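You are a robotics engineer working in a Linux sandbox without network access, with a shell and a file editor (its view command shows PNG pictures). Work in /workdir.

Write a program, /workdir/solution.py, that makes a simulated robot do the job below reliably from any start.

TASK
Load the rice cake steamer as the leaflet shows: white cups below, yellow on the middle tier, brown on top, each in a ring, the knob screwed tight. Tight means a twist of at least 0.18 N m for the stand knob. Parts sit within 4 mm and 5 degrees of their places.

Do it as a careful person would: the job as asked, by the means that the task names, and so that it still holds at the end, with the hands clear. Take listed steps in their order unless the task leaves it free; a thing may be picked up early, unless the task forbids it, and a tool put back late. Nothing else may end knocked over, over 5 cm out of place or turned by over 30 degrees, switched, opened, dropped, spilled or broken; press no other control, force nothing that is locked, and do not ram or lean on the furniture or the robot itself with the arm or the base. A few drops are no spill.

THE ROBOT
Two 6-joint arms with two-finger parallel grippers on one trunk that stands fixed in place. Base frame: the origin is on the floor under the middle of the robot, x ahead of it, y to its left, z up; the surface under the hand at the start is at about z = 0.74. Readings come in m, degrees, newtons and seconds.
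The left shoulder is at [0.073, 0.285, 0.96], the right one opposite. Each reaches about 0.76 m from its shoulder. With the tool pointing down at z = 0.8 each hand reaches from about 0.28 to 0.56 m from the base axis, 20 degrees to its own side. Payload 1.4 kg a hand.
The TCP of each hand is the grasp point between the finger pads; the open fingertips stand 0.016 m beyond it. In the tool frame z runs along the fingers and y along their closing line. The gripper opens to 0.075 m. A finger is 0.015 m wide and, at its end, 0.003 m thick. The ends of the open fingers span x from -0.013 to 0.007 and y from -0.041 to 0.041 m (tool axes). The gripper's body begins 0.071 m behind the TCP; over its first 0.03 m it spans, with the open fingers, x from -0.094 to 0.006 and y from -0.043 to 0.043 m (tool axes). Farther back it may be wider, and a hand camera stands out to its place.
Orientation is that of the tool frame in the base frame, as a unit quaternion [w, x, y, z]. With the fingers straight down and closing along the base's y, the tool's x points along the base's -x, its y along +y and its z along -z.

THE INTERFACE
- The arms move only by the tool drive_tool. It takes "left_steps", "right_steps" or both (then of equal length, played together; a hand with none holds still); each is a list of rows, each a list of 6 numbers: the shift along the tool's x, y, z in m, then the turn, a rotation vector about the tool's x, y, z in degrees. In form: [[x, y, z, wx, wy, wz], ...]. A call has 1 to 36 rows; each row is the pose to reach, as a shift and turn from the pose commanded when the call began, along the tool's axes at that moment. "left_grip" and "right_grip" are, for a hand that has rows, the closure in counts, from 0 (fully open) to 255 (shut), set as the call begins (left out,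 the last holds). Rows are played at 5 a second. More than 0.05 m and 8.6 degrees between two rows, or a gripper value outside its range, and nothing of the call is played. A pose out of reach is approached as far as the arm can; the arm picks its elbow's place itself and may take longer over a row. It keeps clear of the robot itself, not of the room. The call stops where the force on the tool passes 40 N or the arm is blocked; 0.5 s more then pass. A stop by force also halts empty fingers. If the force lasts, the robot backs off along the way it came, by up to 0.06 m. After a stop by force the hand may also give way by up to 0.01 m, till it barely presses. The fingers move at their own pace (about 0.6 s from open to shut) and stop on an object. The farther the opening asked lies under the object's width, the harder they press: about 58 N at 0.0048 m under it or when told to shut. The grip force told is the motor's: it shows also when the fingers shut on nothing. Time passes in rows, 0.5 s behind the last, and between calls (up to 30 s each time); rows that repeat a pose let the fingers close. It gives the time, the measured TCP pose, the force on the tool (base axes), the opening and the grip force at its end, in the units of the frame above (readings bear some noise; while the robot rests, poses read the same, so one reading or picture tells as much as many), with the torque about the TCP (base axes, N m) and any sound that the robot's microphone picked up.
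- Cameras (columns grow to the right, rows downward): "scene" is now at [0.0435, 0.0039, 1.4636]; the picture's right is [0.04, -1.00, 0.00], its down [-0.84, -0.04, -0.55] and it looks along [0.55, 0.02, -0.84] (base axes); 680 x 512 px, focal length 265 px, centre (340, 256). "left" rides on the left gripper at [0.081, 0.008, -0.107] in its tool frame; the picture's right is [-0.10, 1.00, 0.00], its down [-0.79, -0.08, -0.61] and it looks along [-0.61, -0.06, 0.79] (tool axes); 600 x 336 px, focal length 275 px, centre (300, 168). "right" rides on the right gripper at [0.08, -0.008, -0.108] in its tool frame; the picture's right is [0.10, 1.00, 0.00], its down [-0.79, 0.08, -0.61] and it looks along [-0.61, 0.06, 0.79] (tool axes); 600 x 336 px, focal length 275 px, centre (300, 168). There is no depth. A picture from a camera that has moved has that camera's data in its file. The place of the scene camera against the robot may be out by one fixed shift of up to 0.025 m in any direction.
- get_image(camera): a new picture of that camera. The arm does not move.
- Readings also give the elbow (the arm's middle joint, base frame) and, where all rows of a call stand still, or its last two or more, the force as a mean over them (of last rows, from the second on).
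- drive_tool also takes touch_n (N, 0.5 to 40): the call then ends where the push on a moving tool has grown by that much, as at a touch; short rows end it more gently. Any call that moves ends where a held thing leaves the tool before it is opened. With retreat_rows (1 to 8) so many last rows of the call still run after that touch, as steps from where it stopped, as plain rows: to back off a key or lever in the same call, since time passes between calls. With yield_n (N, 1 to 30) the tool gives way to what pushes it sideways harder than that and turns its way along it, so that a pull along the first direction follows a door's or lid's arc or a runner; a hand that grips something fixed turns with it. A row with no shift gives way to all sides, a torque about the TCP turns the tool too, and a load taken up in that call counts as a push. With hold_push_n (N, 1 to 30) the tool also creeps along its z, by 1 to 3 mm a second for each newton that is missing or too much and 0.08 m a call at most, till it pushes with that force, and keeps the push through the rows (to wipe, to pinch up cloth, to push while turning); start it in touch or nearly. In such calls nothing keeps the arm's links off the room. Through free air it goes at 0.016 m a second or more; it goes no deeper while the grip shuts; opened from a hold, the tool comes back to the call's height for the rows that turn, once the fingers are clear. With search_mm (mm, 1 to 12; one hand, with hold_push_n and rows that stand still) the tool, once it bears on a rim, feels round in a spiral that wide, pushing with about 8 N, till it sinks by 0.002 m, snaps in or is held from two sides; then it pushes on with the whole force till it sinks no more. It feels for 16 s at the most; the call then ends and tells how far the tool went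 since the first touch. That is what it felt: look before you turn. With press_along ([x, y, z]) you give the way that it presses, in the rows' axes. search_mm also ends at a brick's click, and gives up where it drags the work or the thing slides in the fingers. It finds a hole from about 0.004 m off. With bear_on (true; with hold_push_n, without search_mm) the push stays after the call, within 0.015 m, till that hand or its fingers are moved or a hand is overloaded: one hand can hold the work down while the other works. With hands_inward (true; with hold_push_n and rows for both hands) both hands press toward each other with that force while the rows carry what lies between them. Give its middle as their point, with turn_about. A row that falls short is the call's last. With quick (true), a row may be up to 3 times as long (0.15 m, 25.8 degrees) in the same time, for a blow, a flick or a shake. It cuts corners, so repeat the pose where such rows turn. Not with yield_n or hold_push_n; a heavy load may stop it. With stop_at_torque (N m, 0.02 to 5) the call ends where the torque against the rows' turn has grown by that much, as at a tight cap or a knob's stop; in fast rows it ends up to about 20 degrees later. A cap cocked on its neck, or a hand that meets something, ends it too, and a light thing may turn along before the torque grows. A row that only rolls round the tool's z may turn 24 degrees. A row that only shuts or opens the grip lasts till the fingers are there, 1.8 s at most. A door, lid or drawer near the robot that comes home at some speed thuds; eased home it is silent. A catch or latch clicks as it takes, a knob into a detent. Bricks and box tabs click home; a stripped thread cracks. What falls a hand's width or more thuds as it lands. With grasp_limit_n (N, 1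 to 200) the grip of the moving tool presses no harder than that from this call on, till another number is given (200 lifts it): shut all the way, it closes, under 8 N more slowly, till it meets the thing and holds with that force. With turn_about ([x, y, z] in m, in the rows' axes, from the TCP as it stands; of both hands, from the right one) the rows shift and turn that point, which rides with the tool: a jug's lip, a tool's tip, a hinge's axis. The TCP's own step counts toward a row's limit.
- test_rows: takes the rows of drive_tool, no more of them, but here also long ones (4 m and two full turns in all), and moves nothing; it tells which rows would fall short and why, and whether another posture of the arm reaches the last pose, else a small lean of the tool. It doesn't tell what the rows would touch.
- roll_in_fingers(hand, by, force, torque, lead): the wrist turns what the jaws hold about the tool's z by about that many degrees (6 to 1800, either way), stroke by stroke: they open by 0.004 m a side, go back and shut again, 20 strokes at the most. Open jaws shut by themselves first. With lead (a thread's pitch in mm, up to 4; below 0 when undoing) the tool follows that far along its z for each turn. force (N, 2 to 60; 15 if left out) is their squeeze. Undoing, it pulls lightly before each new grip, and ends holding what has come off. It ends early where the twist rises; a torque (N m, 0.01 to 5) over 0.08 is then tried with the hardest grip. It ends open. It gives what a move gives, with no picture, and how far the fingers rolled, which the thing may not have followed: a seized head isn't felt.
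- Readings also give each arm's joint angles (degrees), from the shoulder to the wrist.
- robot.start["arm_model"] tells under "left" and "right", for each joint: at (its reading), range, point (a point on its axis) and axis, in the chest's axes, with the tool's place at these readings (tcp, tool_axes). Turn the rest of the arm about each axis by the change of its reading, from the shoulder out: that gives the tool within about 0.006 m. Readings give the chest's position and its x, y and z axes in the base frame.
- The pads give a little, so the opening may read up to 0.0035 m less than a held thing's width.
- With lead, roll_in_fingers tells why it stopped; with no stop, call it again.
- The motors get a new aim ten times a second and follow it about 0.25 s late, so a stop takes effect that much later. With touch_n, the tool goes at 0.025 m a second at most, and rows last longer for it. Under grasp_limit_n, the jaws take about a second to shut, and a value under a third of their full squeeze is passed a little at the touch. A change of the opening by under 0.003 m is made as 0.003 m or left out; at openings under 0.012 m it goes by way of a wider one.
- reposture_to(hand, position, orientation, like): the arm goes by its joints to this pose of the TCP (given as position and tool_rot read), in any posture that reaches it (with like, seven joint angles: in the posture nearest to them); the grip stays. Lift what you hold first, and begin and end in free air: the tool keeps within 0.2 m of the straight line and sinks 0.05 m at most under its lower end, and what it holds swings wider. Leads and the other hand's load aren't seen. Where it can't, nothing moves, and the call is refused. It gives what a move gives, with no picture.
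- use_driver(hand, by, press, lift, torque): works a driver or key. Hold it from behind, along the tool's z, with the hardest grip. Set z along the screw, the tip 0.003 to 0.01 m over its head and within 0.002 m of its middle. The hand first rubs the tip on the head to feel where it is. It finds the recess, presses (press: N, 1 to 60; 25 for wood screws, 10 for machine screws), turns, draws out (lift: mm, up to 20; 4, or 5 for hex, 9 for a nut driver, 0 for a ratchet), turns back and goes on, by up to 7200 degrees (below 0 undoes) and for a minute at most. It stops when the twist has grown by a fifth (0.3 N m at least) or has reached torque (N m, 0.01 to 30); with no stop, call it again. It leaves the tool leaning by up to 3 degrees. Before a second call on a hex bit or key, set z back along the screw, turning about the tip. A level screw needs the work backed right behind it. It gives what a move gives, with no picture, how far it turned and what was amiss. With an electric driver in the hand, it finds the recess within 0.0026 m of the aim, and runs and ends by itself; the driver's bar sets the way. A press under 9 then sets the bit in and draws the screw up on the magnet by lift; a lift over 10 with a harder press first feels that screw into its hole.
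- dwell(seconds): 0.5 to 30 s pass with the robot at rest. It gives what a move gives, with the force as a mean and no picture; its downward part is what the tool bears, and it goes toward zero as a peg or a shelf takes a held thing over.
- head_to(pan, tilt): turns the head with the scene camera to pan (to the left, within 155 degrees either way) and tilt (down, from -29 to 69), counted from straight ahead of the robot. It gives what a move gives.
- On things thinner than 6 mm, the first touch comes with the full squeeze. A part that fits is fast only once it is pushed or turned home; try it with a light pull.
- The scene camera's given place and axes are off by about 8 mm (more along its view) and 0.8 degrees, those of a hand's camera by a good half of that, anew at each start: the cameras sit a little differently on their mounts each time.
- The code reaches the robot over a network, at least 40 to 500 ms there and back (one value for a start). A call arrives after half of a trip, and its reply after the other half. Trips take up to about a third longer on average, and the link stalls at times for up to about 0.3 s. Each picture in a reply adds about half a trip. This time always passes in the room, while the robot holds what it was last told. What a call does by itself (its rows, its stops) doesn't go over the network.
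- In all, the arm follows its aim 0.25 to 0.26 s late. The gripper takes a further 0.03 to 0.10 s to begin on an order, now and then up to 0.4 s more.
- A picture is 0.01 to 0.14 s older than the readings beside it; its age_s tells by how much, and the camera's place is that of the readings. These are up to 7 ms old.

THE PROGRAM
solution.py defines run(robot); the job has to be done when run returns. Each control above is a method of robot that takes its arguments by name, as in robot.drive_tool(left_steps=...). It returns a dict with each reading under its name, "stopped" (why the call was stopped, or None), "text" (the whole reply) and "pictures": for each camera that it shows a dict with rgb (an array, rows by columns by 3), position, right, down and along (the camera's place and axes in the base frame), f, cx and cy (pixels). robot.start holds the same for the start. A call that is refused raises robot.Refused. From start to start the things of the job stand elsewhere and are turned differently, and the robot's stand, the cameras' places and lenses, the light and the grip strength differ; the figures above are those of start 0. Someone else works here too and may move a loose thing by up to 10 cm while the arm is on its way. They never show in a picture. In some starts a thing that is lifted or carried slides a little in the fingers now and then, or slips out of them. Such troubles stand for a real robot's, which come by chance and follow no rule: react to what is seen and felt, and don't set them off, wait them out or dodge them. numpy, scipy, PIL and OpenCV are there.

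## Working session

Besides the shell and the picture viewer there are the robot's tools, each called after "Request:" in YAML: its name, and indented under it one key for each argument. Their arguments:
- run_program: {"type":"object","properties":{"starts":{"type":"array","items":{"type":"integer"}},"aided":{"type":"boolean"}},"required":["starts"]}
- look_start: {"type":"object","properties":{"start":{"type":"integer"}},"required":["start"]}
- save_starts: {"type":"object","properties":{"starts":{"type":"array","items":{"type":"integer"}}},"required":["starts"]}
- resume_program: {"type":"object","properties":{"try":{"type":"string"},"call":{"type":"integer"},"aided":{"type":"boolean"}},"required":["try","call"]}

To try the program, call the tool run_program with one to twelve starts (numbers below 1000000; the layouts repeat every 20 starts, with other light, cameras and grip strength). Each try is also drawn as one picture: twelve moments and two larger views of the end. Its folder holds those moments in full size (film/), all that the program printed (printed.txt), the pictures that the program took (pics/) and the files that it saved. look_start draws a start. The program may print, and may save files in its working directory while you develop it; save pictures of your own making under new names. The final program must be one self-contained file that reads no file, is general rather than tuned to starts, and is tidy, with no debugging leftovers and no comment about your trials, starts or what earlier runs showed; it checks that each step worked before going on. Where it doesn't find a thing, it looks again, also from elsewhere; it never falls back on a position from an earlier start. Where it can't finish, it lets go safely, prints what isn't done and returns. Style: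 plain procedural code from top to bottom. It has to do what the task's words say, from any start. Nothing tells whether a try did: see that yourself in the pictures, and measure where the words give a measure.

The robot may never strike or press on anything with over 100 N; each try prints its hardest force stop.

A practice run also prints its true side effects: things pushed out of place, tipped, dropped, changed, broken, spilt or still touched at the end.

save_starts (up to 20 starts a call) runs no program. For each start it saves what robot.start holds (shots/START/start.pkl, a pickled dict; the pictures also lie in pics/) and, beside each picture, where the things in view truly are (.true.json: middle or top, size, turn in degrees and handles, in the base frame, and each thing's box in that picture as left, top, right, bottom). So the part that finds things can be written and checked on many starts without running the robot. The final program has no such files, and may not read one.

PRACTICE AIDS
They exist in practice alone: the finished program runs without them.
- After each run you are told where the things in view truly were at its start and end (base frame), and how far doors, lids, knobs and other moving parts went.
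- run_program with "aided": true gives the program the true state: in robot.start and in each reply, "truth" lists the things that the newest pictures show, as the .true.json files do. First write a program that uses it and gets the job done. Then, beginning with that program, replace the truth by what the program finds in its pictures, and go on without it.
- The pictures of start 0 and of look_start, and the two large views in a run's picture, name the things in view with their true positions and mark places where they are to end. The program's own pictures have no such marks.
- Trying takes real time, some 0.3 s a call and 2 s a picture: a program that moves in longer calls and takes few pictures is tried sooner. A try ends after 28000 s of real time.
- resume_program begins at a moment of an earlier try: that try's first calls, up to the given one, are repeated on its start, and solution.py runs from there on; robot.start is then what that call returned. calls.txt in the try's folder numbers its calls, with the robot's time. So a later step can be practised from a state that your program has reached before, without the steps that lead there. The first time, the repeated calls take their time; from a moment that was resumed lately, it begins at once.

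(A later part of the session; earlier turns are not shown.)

View /workdir/tmp/sv0.png

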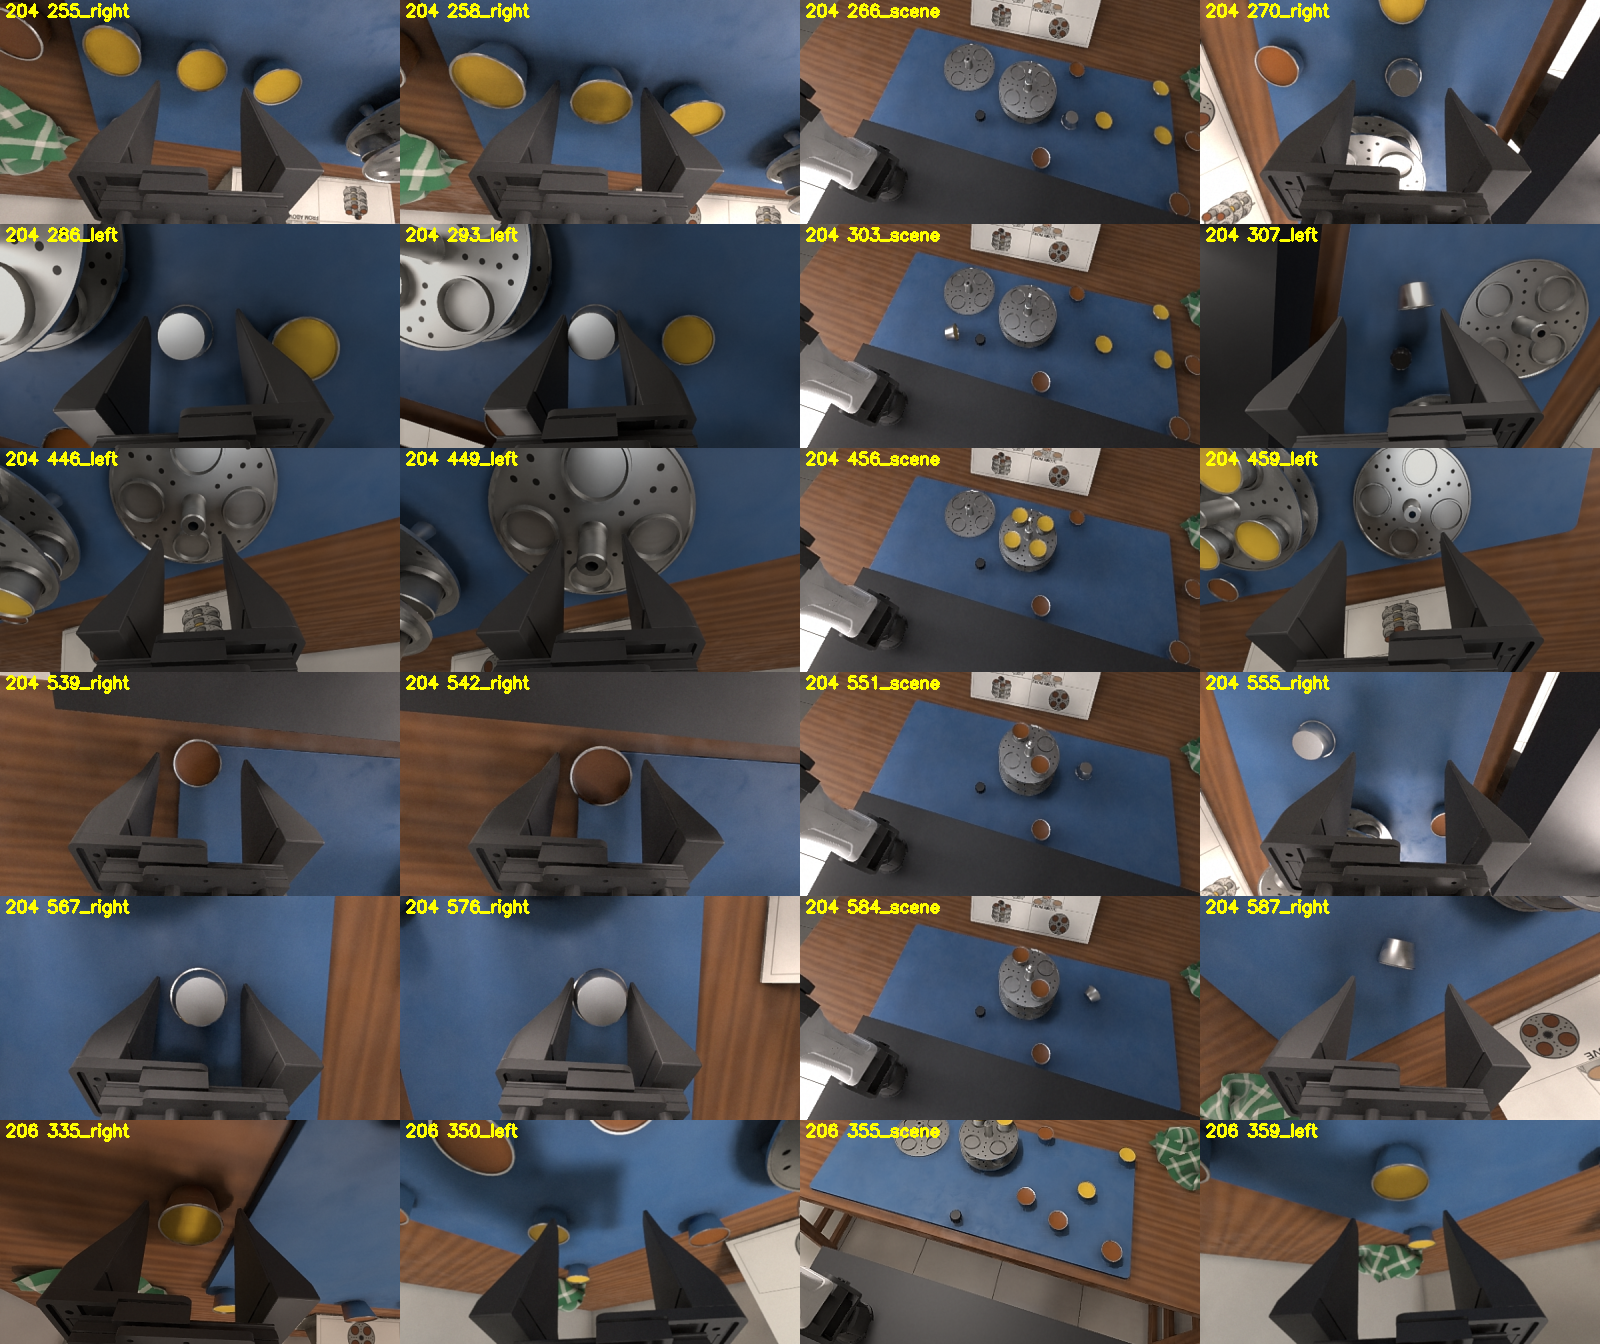

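View /workdir/tmp/sv1.png

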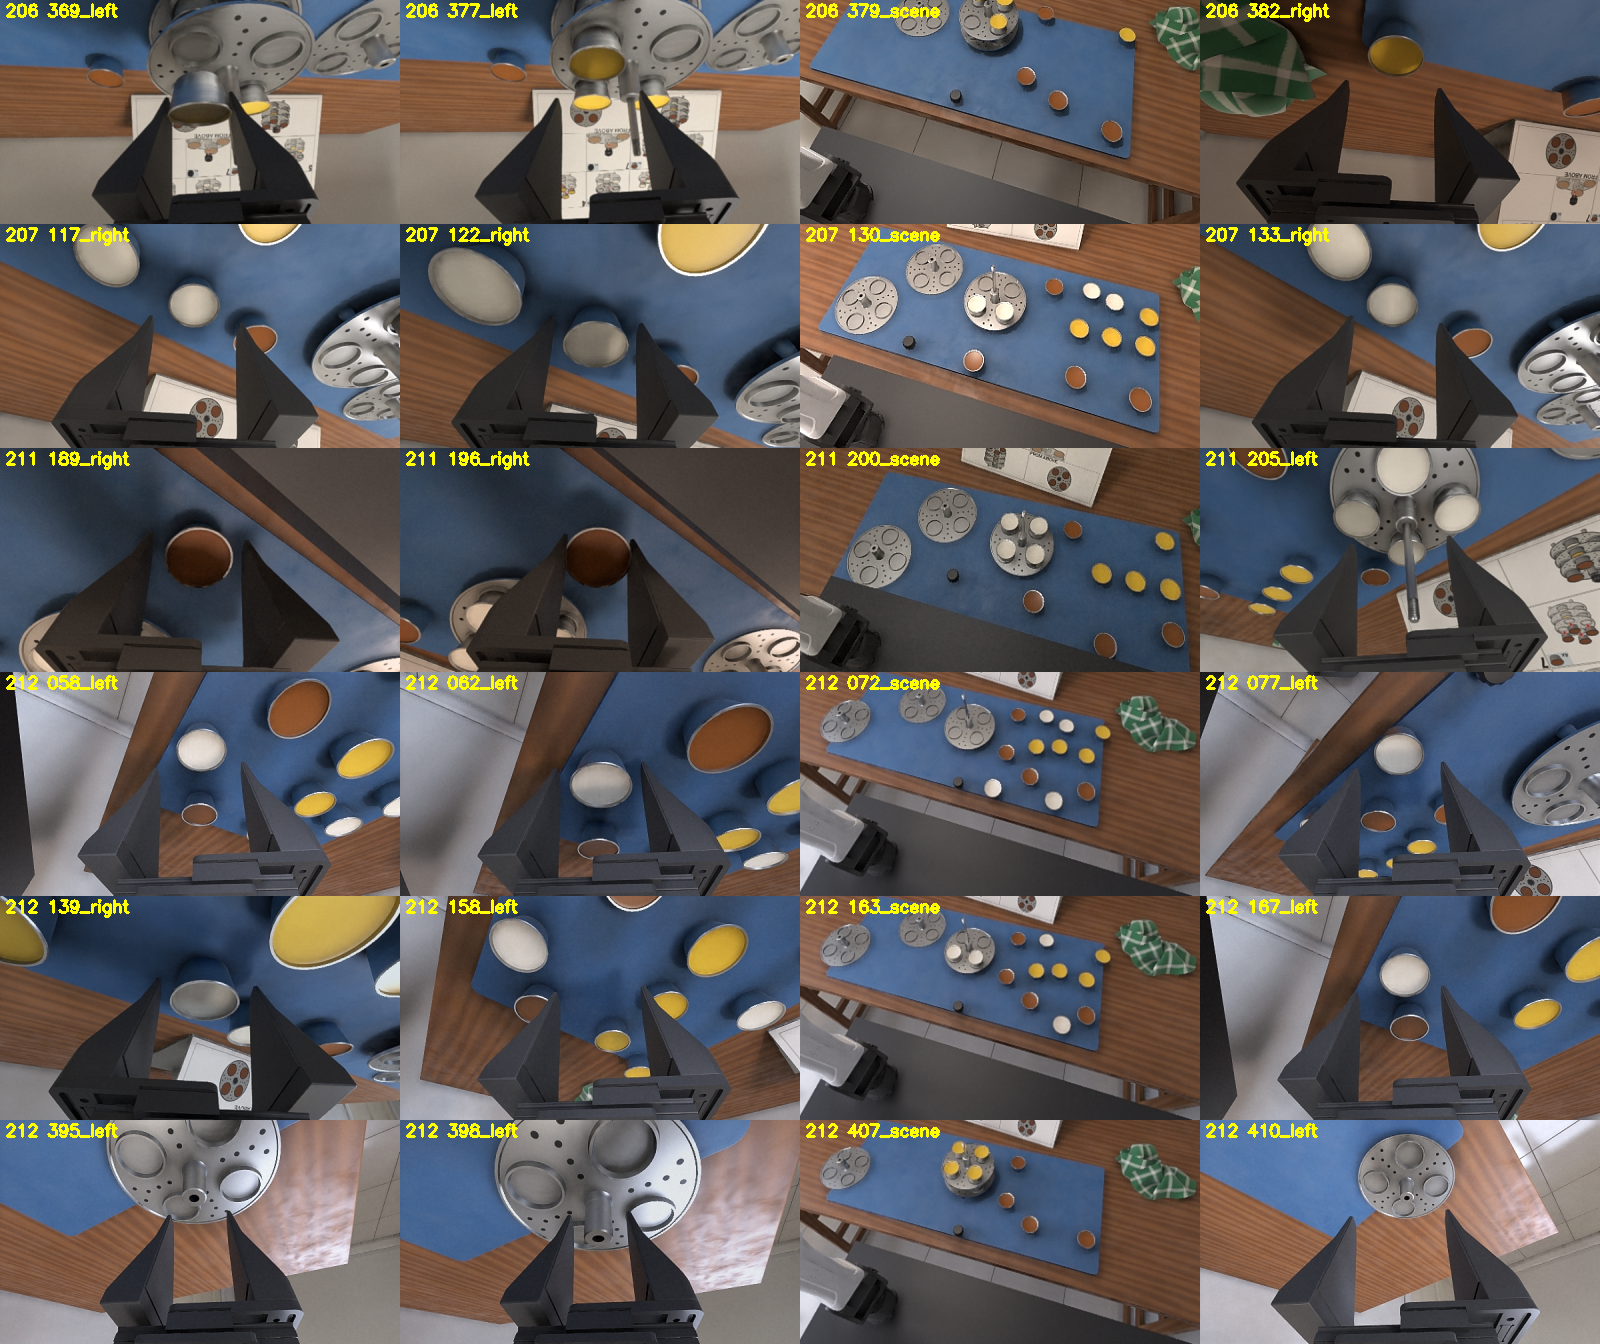

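View /workdir/tmp/sv2.png

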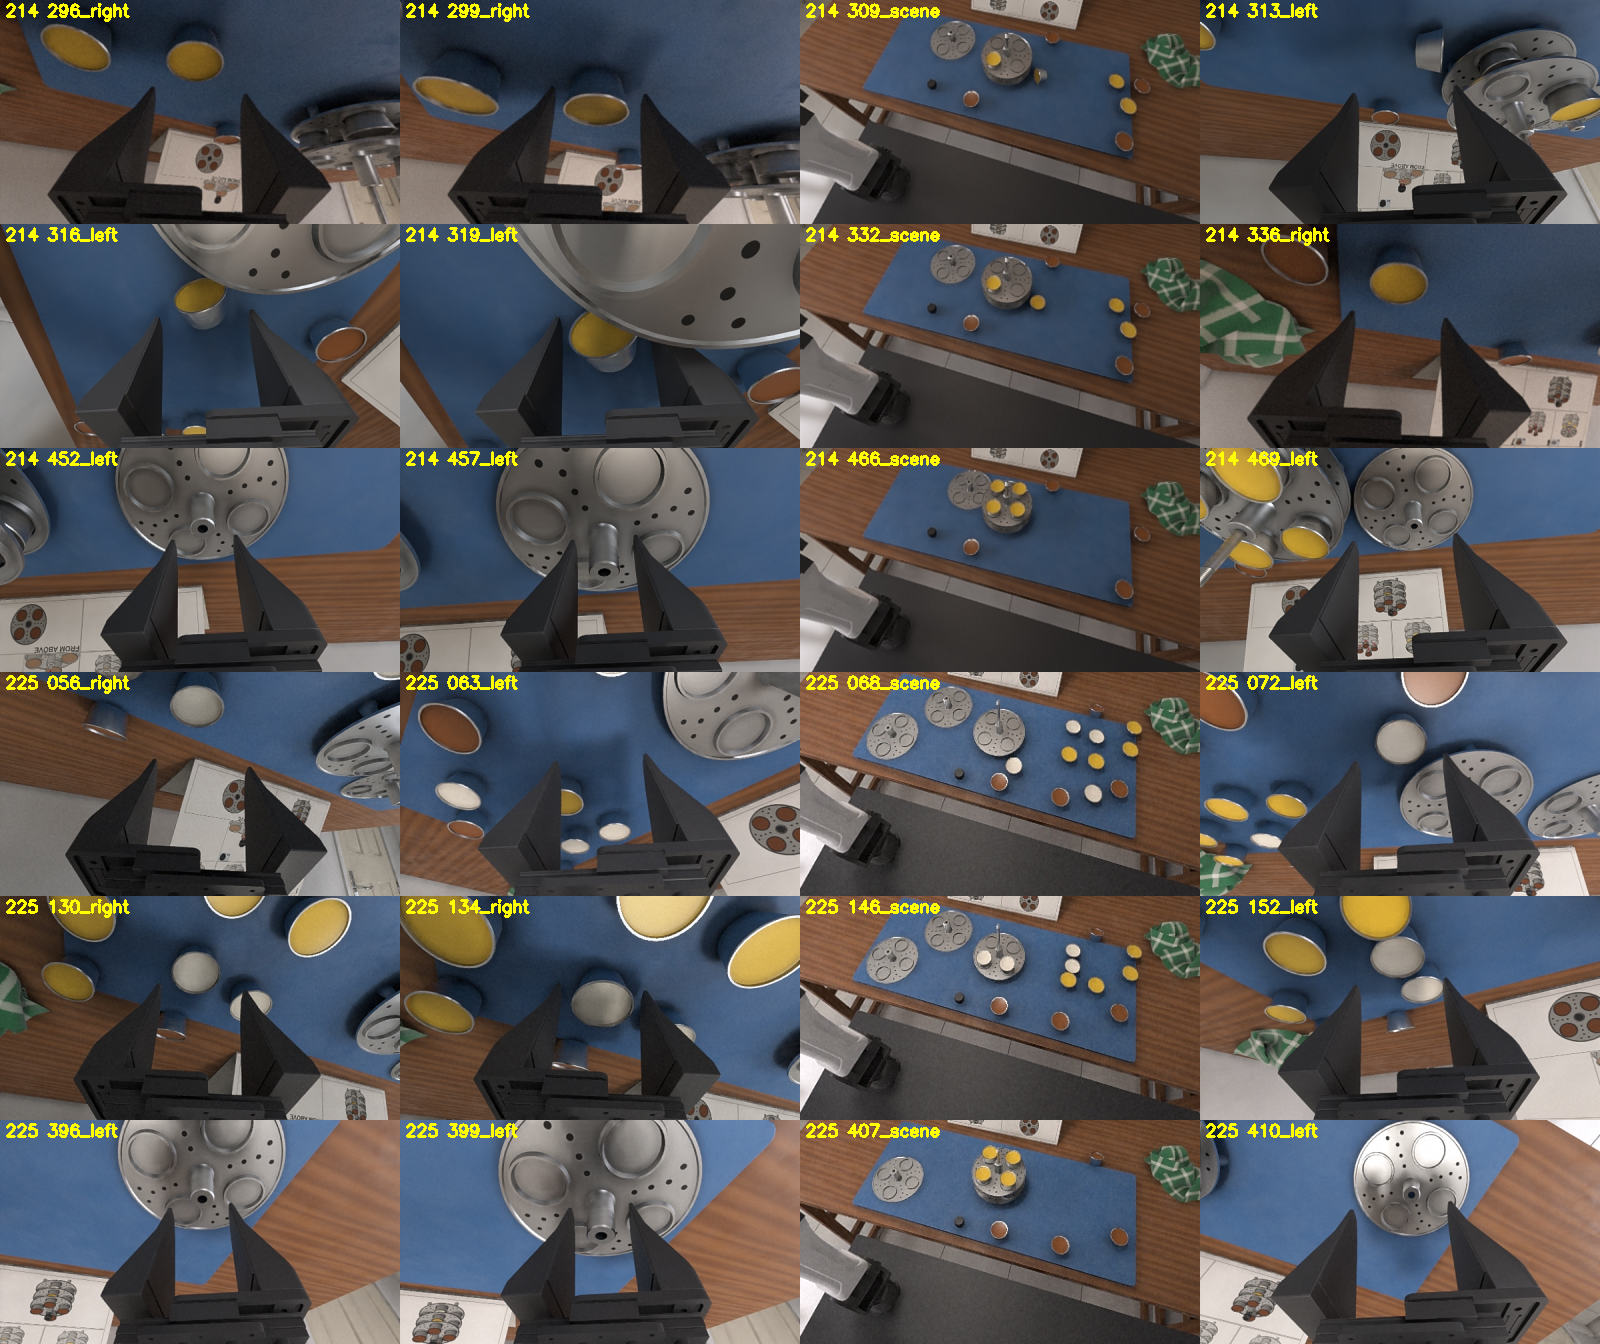

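View /workdir/tmp/sv3.png

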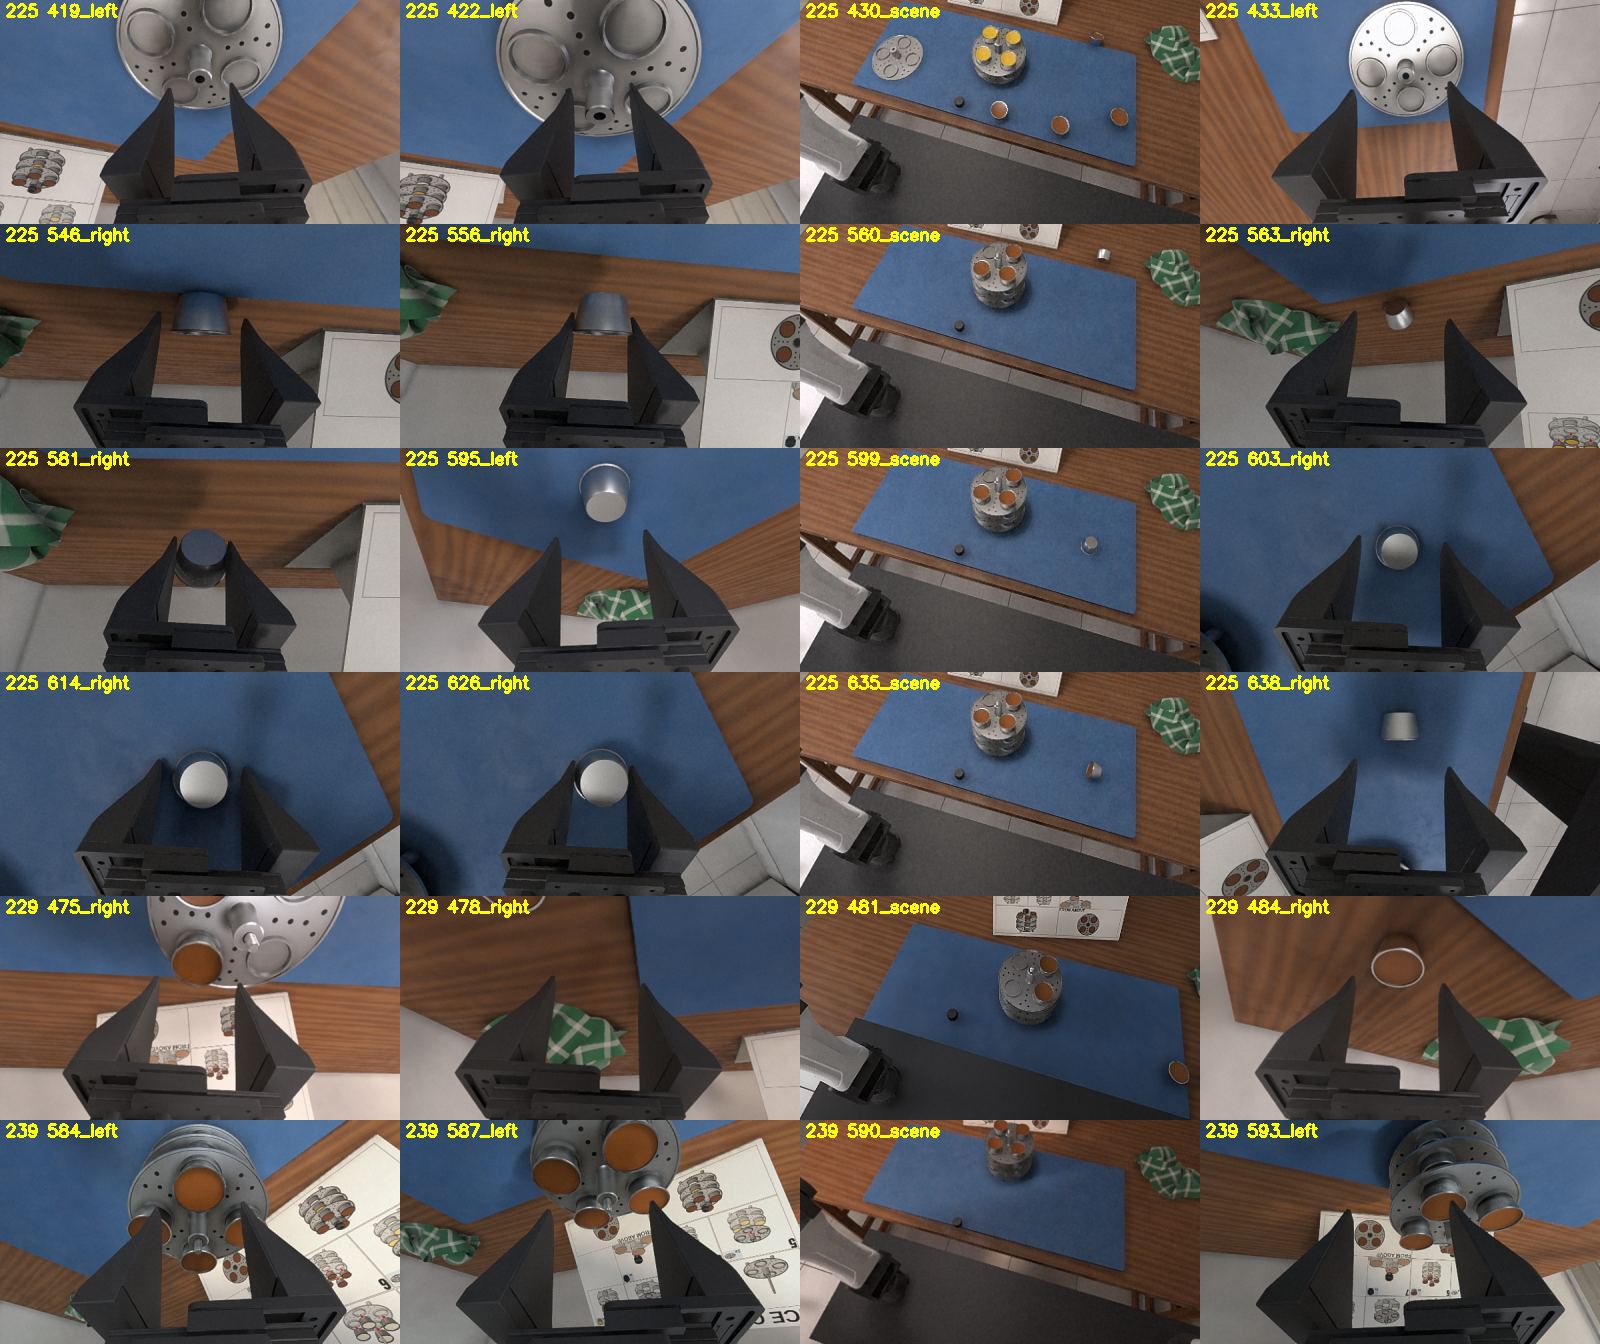

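```bash
cd /workdir && cmp solution.py runs/056_start239/solution.py && echo "same file as was run"; python3 tmp/chk.py; sed -n 1,30p solution.py; echo ...; grep -n "^import\|^from\|print(\|open(\|\.load\|sleep\|truth\|random\|^class " solution.py; echo ...; grep -n -i "trial\|earlier\|practice\|debug\|todo\|start [0-9]\|layout\|runs\b" solution.py
```

```text
same file as was run
unused run
reset_aim unused local None
lines 2403 max 120
"""Load the rice cake steamer: white cups, tier, yellow cups, tier, brown cups, knob.

Lengths are in metres and angles in degrees. A pose is [x, y, z, heading, tilt, side]:
at zero angles the fingers point down and the hand's camera is on the robot's side.
"""
import cv2
import numpy as np
from scipy import ndimage
from scipy.optimize import least_squares, minimize
from scipy.spatial.transform import Rotation

# The robot.
HANDS = ("left", "right")
SHOULDER = {"left": np.array([0.06, 0.3, 0.96]), "right": np.array([0.06, -0.3, 0.96])}
UPPER_ARM, FOREARM, WRIST_LINK = 0.264, np.array([0.245, 0.0, 0.06]), 0.074
WRIST_TO_TCP = np.array([0.044, 0.0, 0.1664])
WRIST_BODY = np.array([(x, y, z) for x in (0.04, 0.06, 0.085)
                       for y, z in ((-0.03, 0), (-0.02, -0.025), (0, -0.033), (0.02, -0.025), (0.03, 0))]
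                      + [(0.085, y, z) for y in (-0.03, -0.01, 0.01, 0.03) for z in (0.02, 0.04, 0.06, 0.08)])
JOINT_LOW = np.array([-140.0, -85.0, 29.0, -86.0, -85.0, -116.0])
JOINT_HIGH = np.array([140.0, 115.0, 170.0, 86.0, 85.0, 116.0])
JOINT_LAG = np.array([[-0.42, -1.55, -0.95, -0.75, -0.75, -0.65], [0.42, 1.2, 0.63, 0.65, 0.75, 0.7]])
JOINT_SOFTNESS = np.array([0.72, 0.85, 0.85, 4.6, 4.6, 4.6])
JOINT_GIVE = np.array([0.5, 0.06, 0.02, 0.06, 0.14, 0.1])
STRAIGHT_ELBOW, FULL_OPENING = 13.8, 0.075
FINGERTIPS = np.array([[0.0055, 0.0388, 0.016], [0.0055, -0.0388, 0.016]])
# What an arm's errors are likely to be: six joint offsets, two sags and the two tilts of its foot.
USUAL_ERRORS = np.array([0, 0, 0, 0, 0, 0, 0.45, 0.7, 0, 0])
ERROR_SPREADS = np.array([1, 0.8, 1, 4, 4, 4, 0.2, 0.3, 0.7, 0.7])
PARK = {"left": np.array([0.09, 0.51, 0.99, 80.0, 0.0, 0.0]),
...
6:import cv2
7:import numpy as np
8:from scipy import ndimage
9:from scipy.optimize import least_squares, minimize
10:from scipy.spatial.transform import Rotation
518:    rng, scale = np.random.default_rng(0), np.r_[np.broadcast_to(spread, 3), [np.radians(tilt)] * 2]
651:    """Grow two random trees, from the start and from the end, till they meet; give the corners between, or None."""
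656:        if rng.random() < 0.5:
658:            target = np.clip(node + rng.normal(size=6) * 0.04 / POLAR_SCALE * (rng.random(6) < 0.5), low, high)
685:            corner = route[i] + rng.uniform(0.2, 1) * (between - route[i]) * (rng.random(6) < 0.5)
712:    rng = np.random.default_rng(int(arm["reply"]["time_s"] * 10))
2396:        print("The robot refused a move:", refusal)
2401:        print("Not done:", ", ".join(name for name, _ in steps))
2403:        print("The steamer is loaded and its knob is tight.")
...
```

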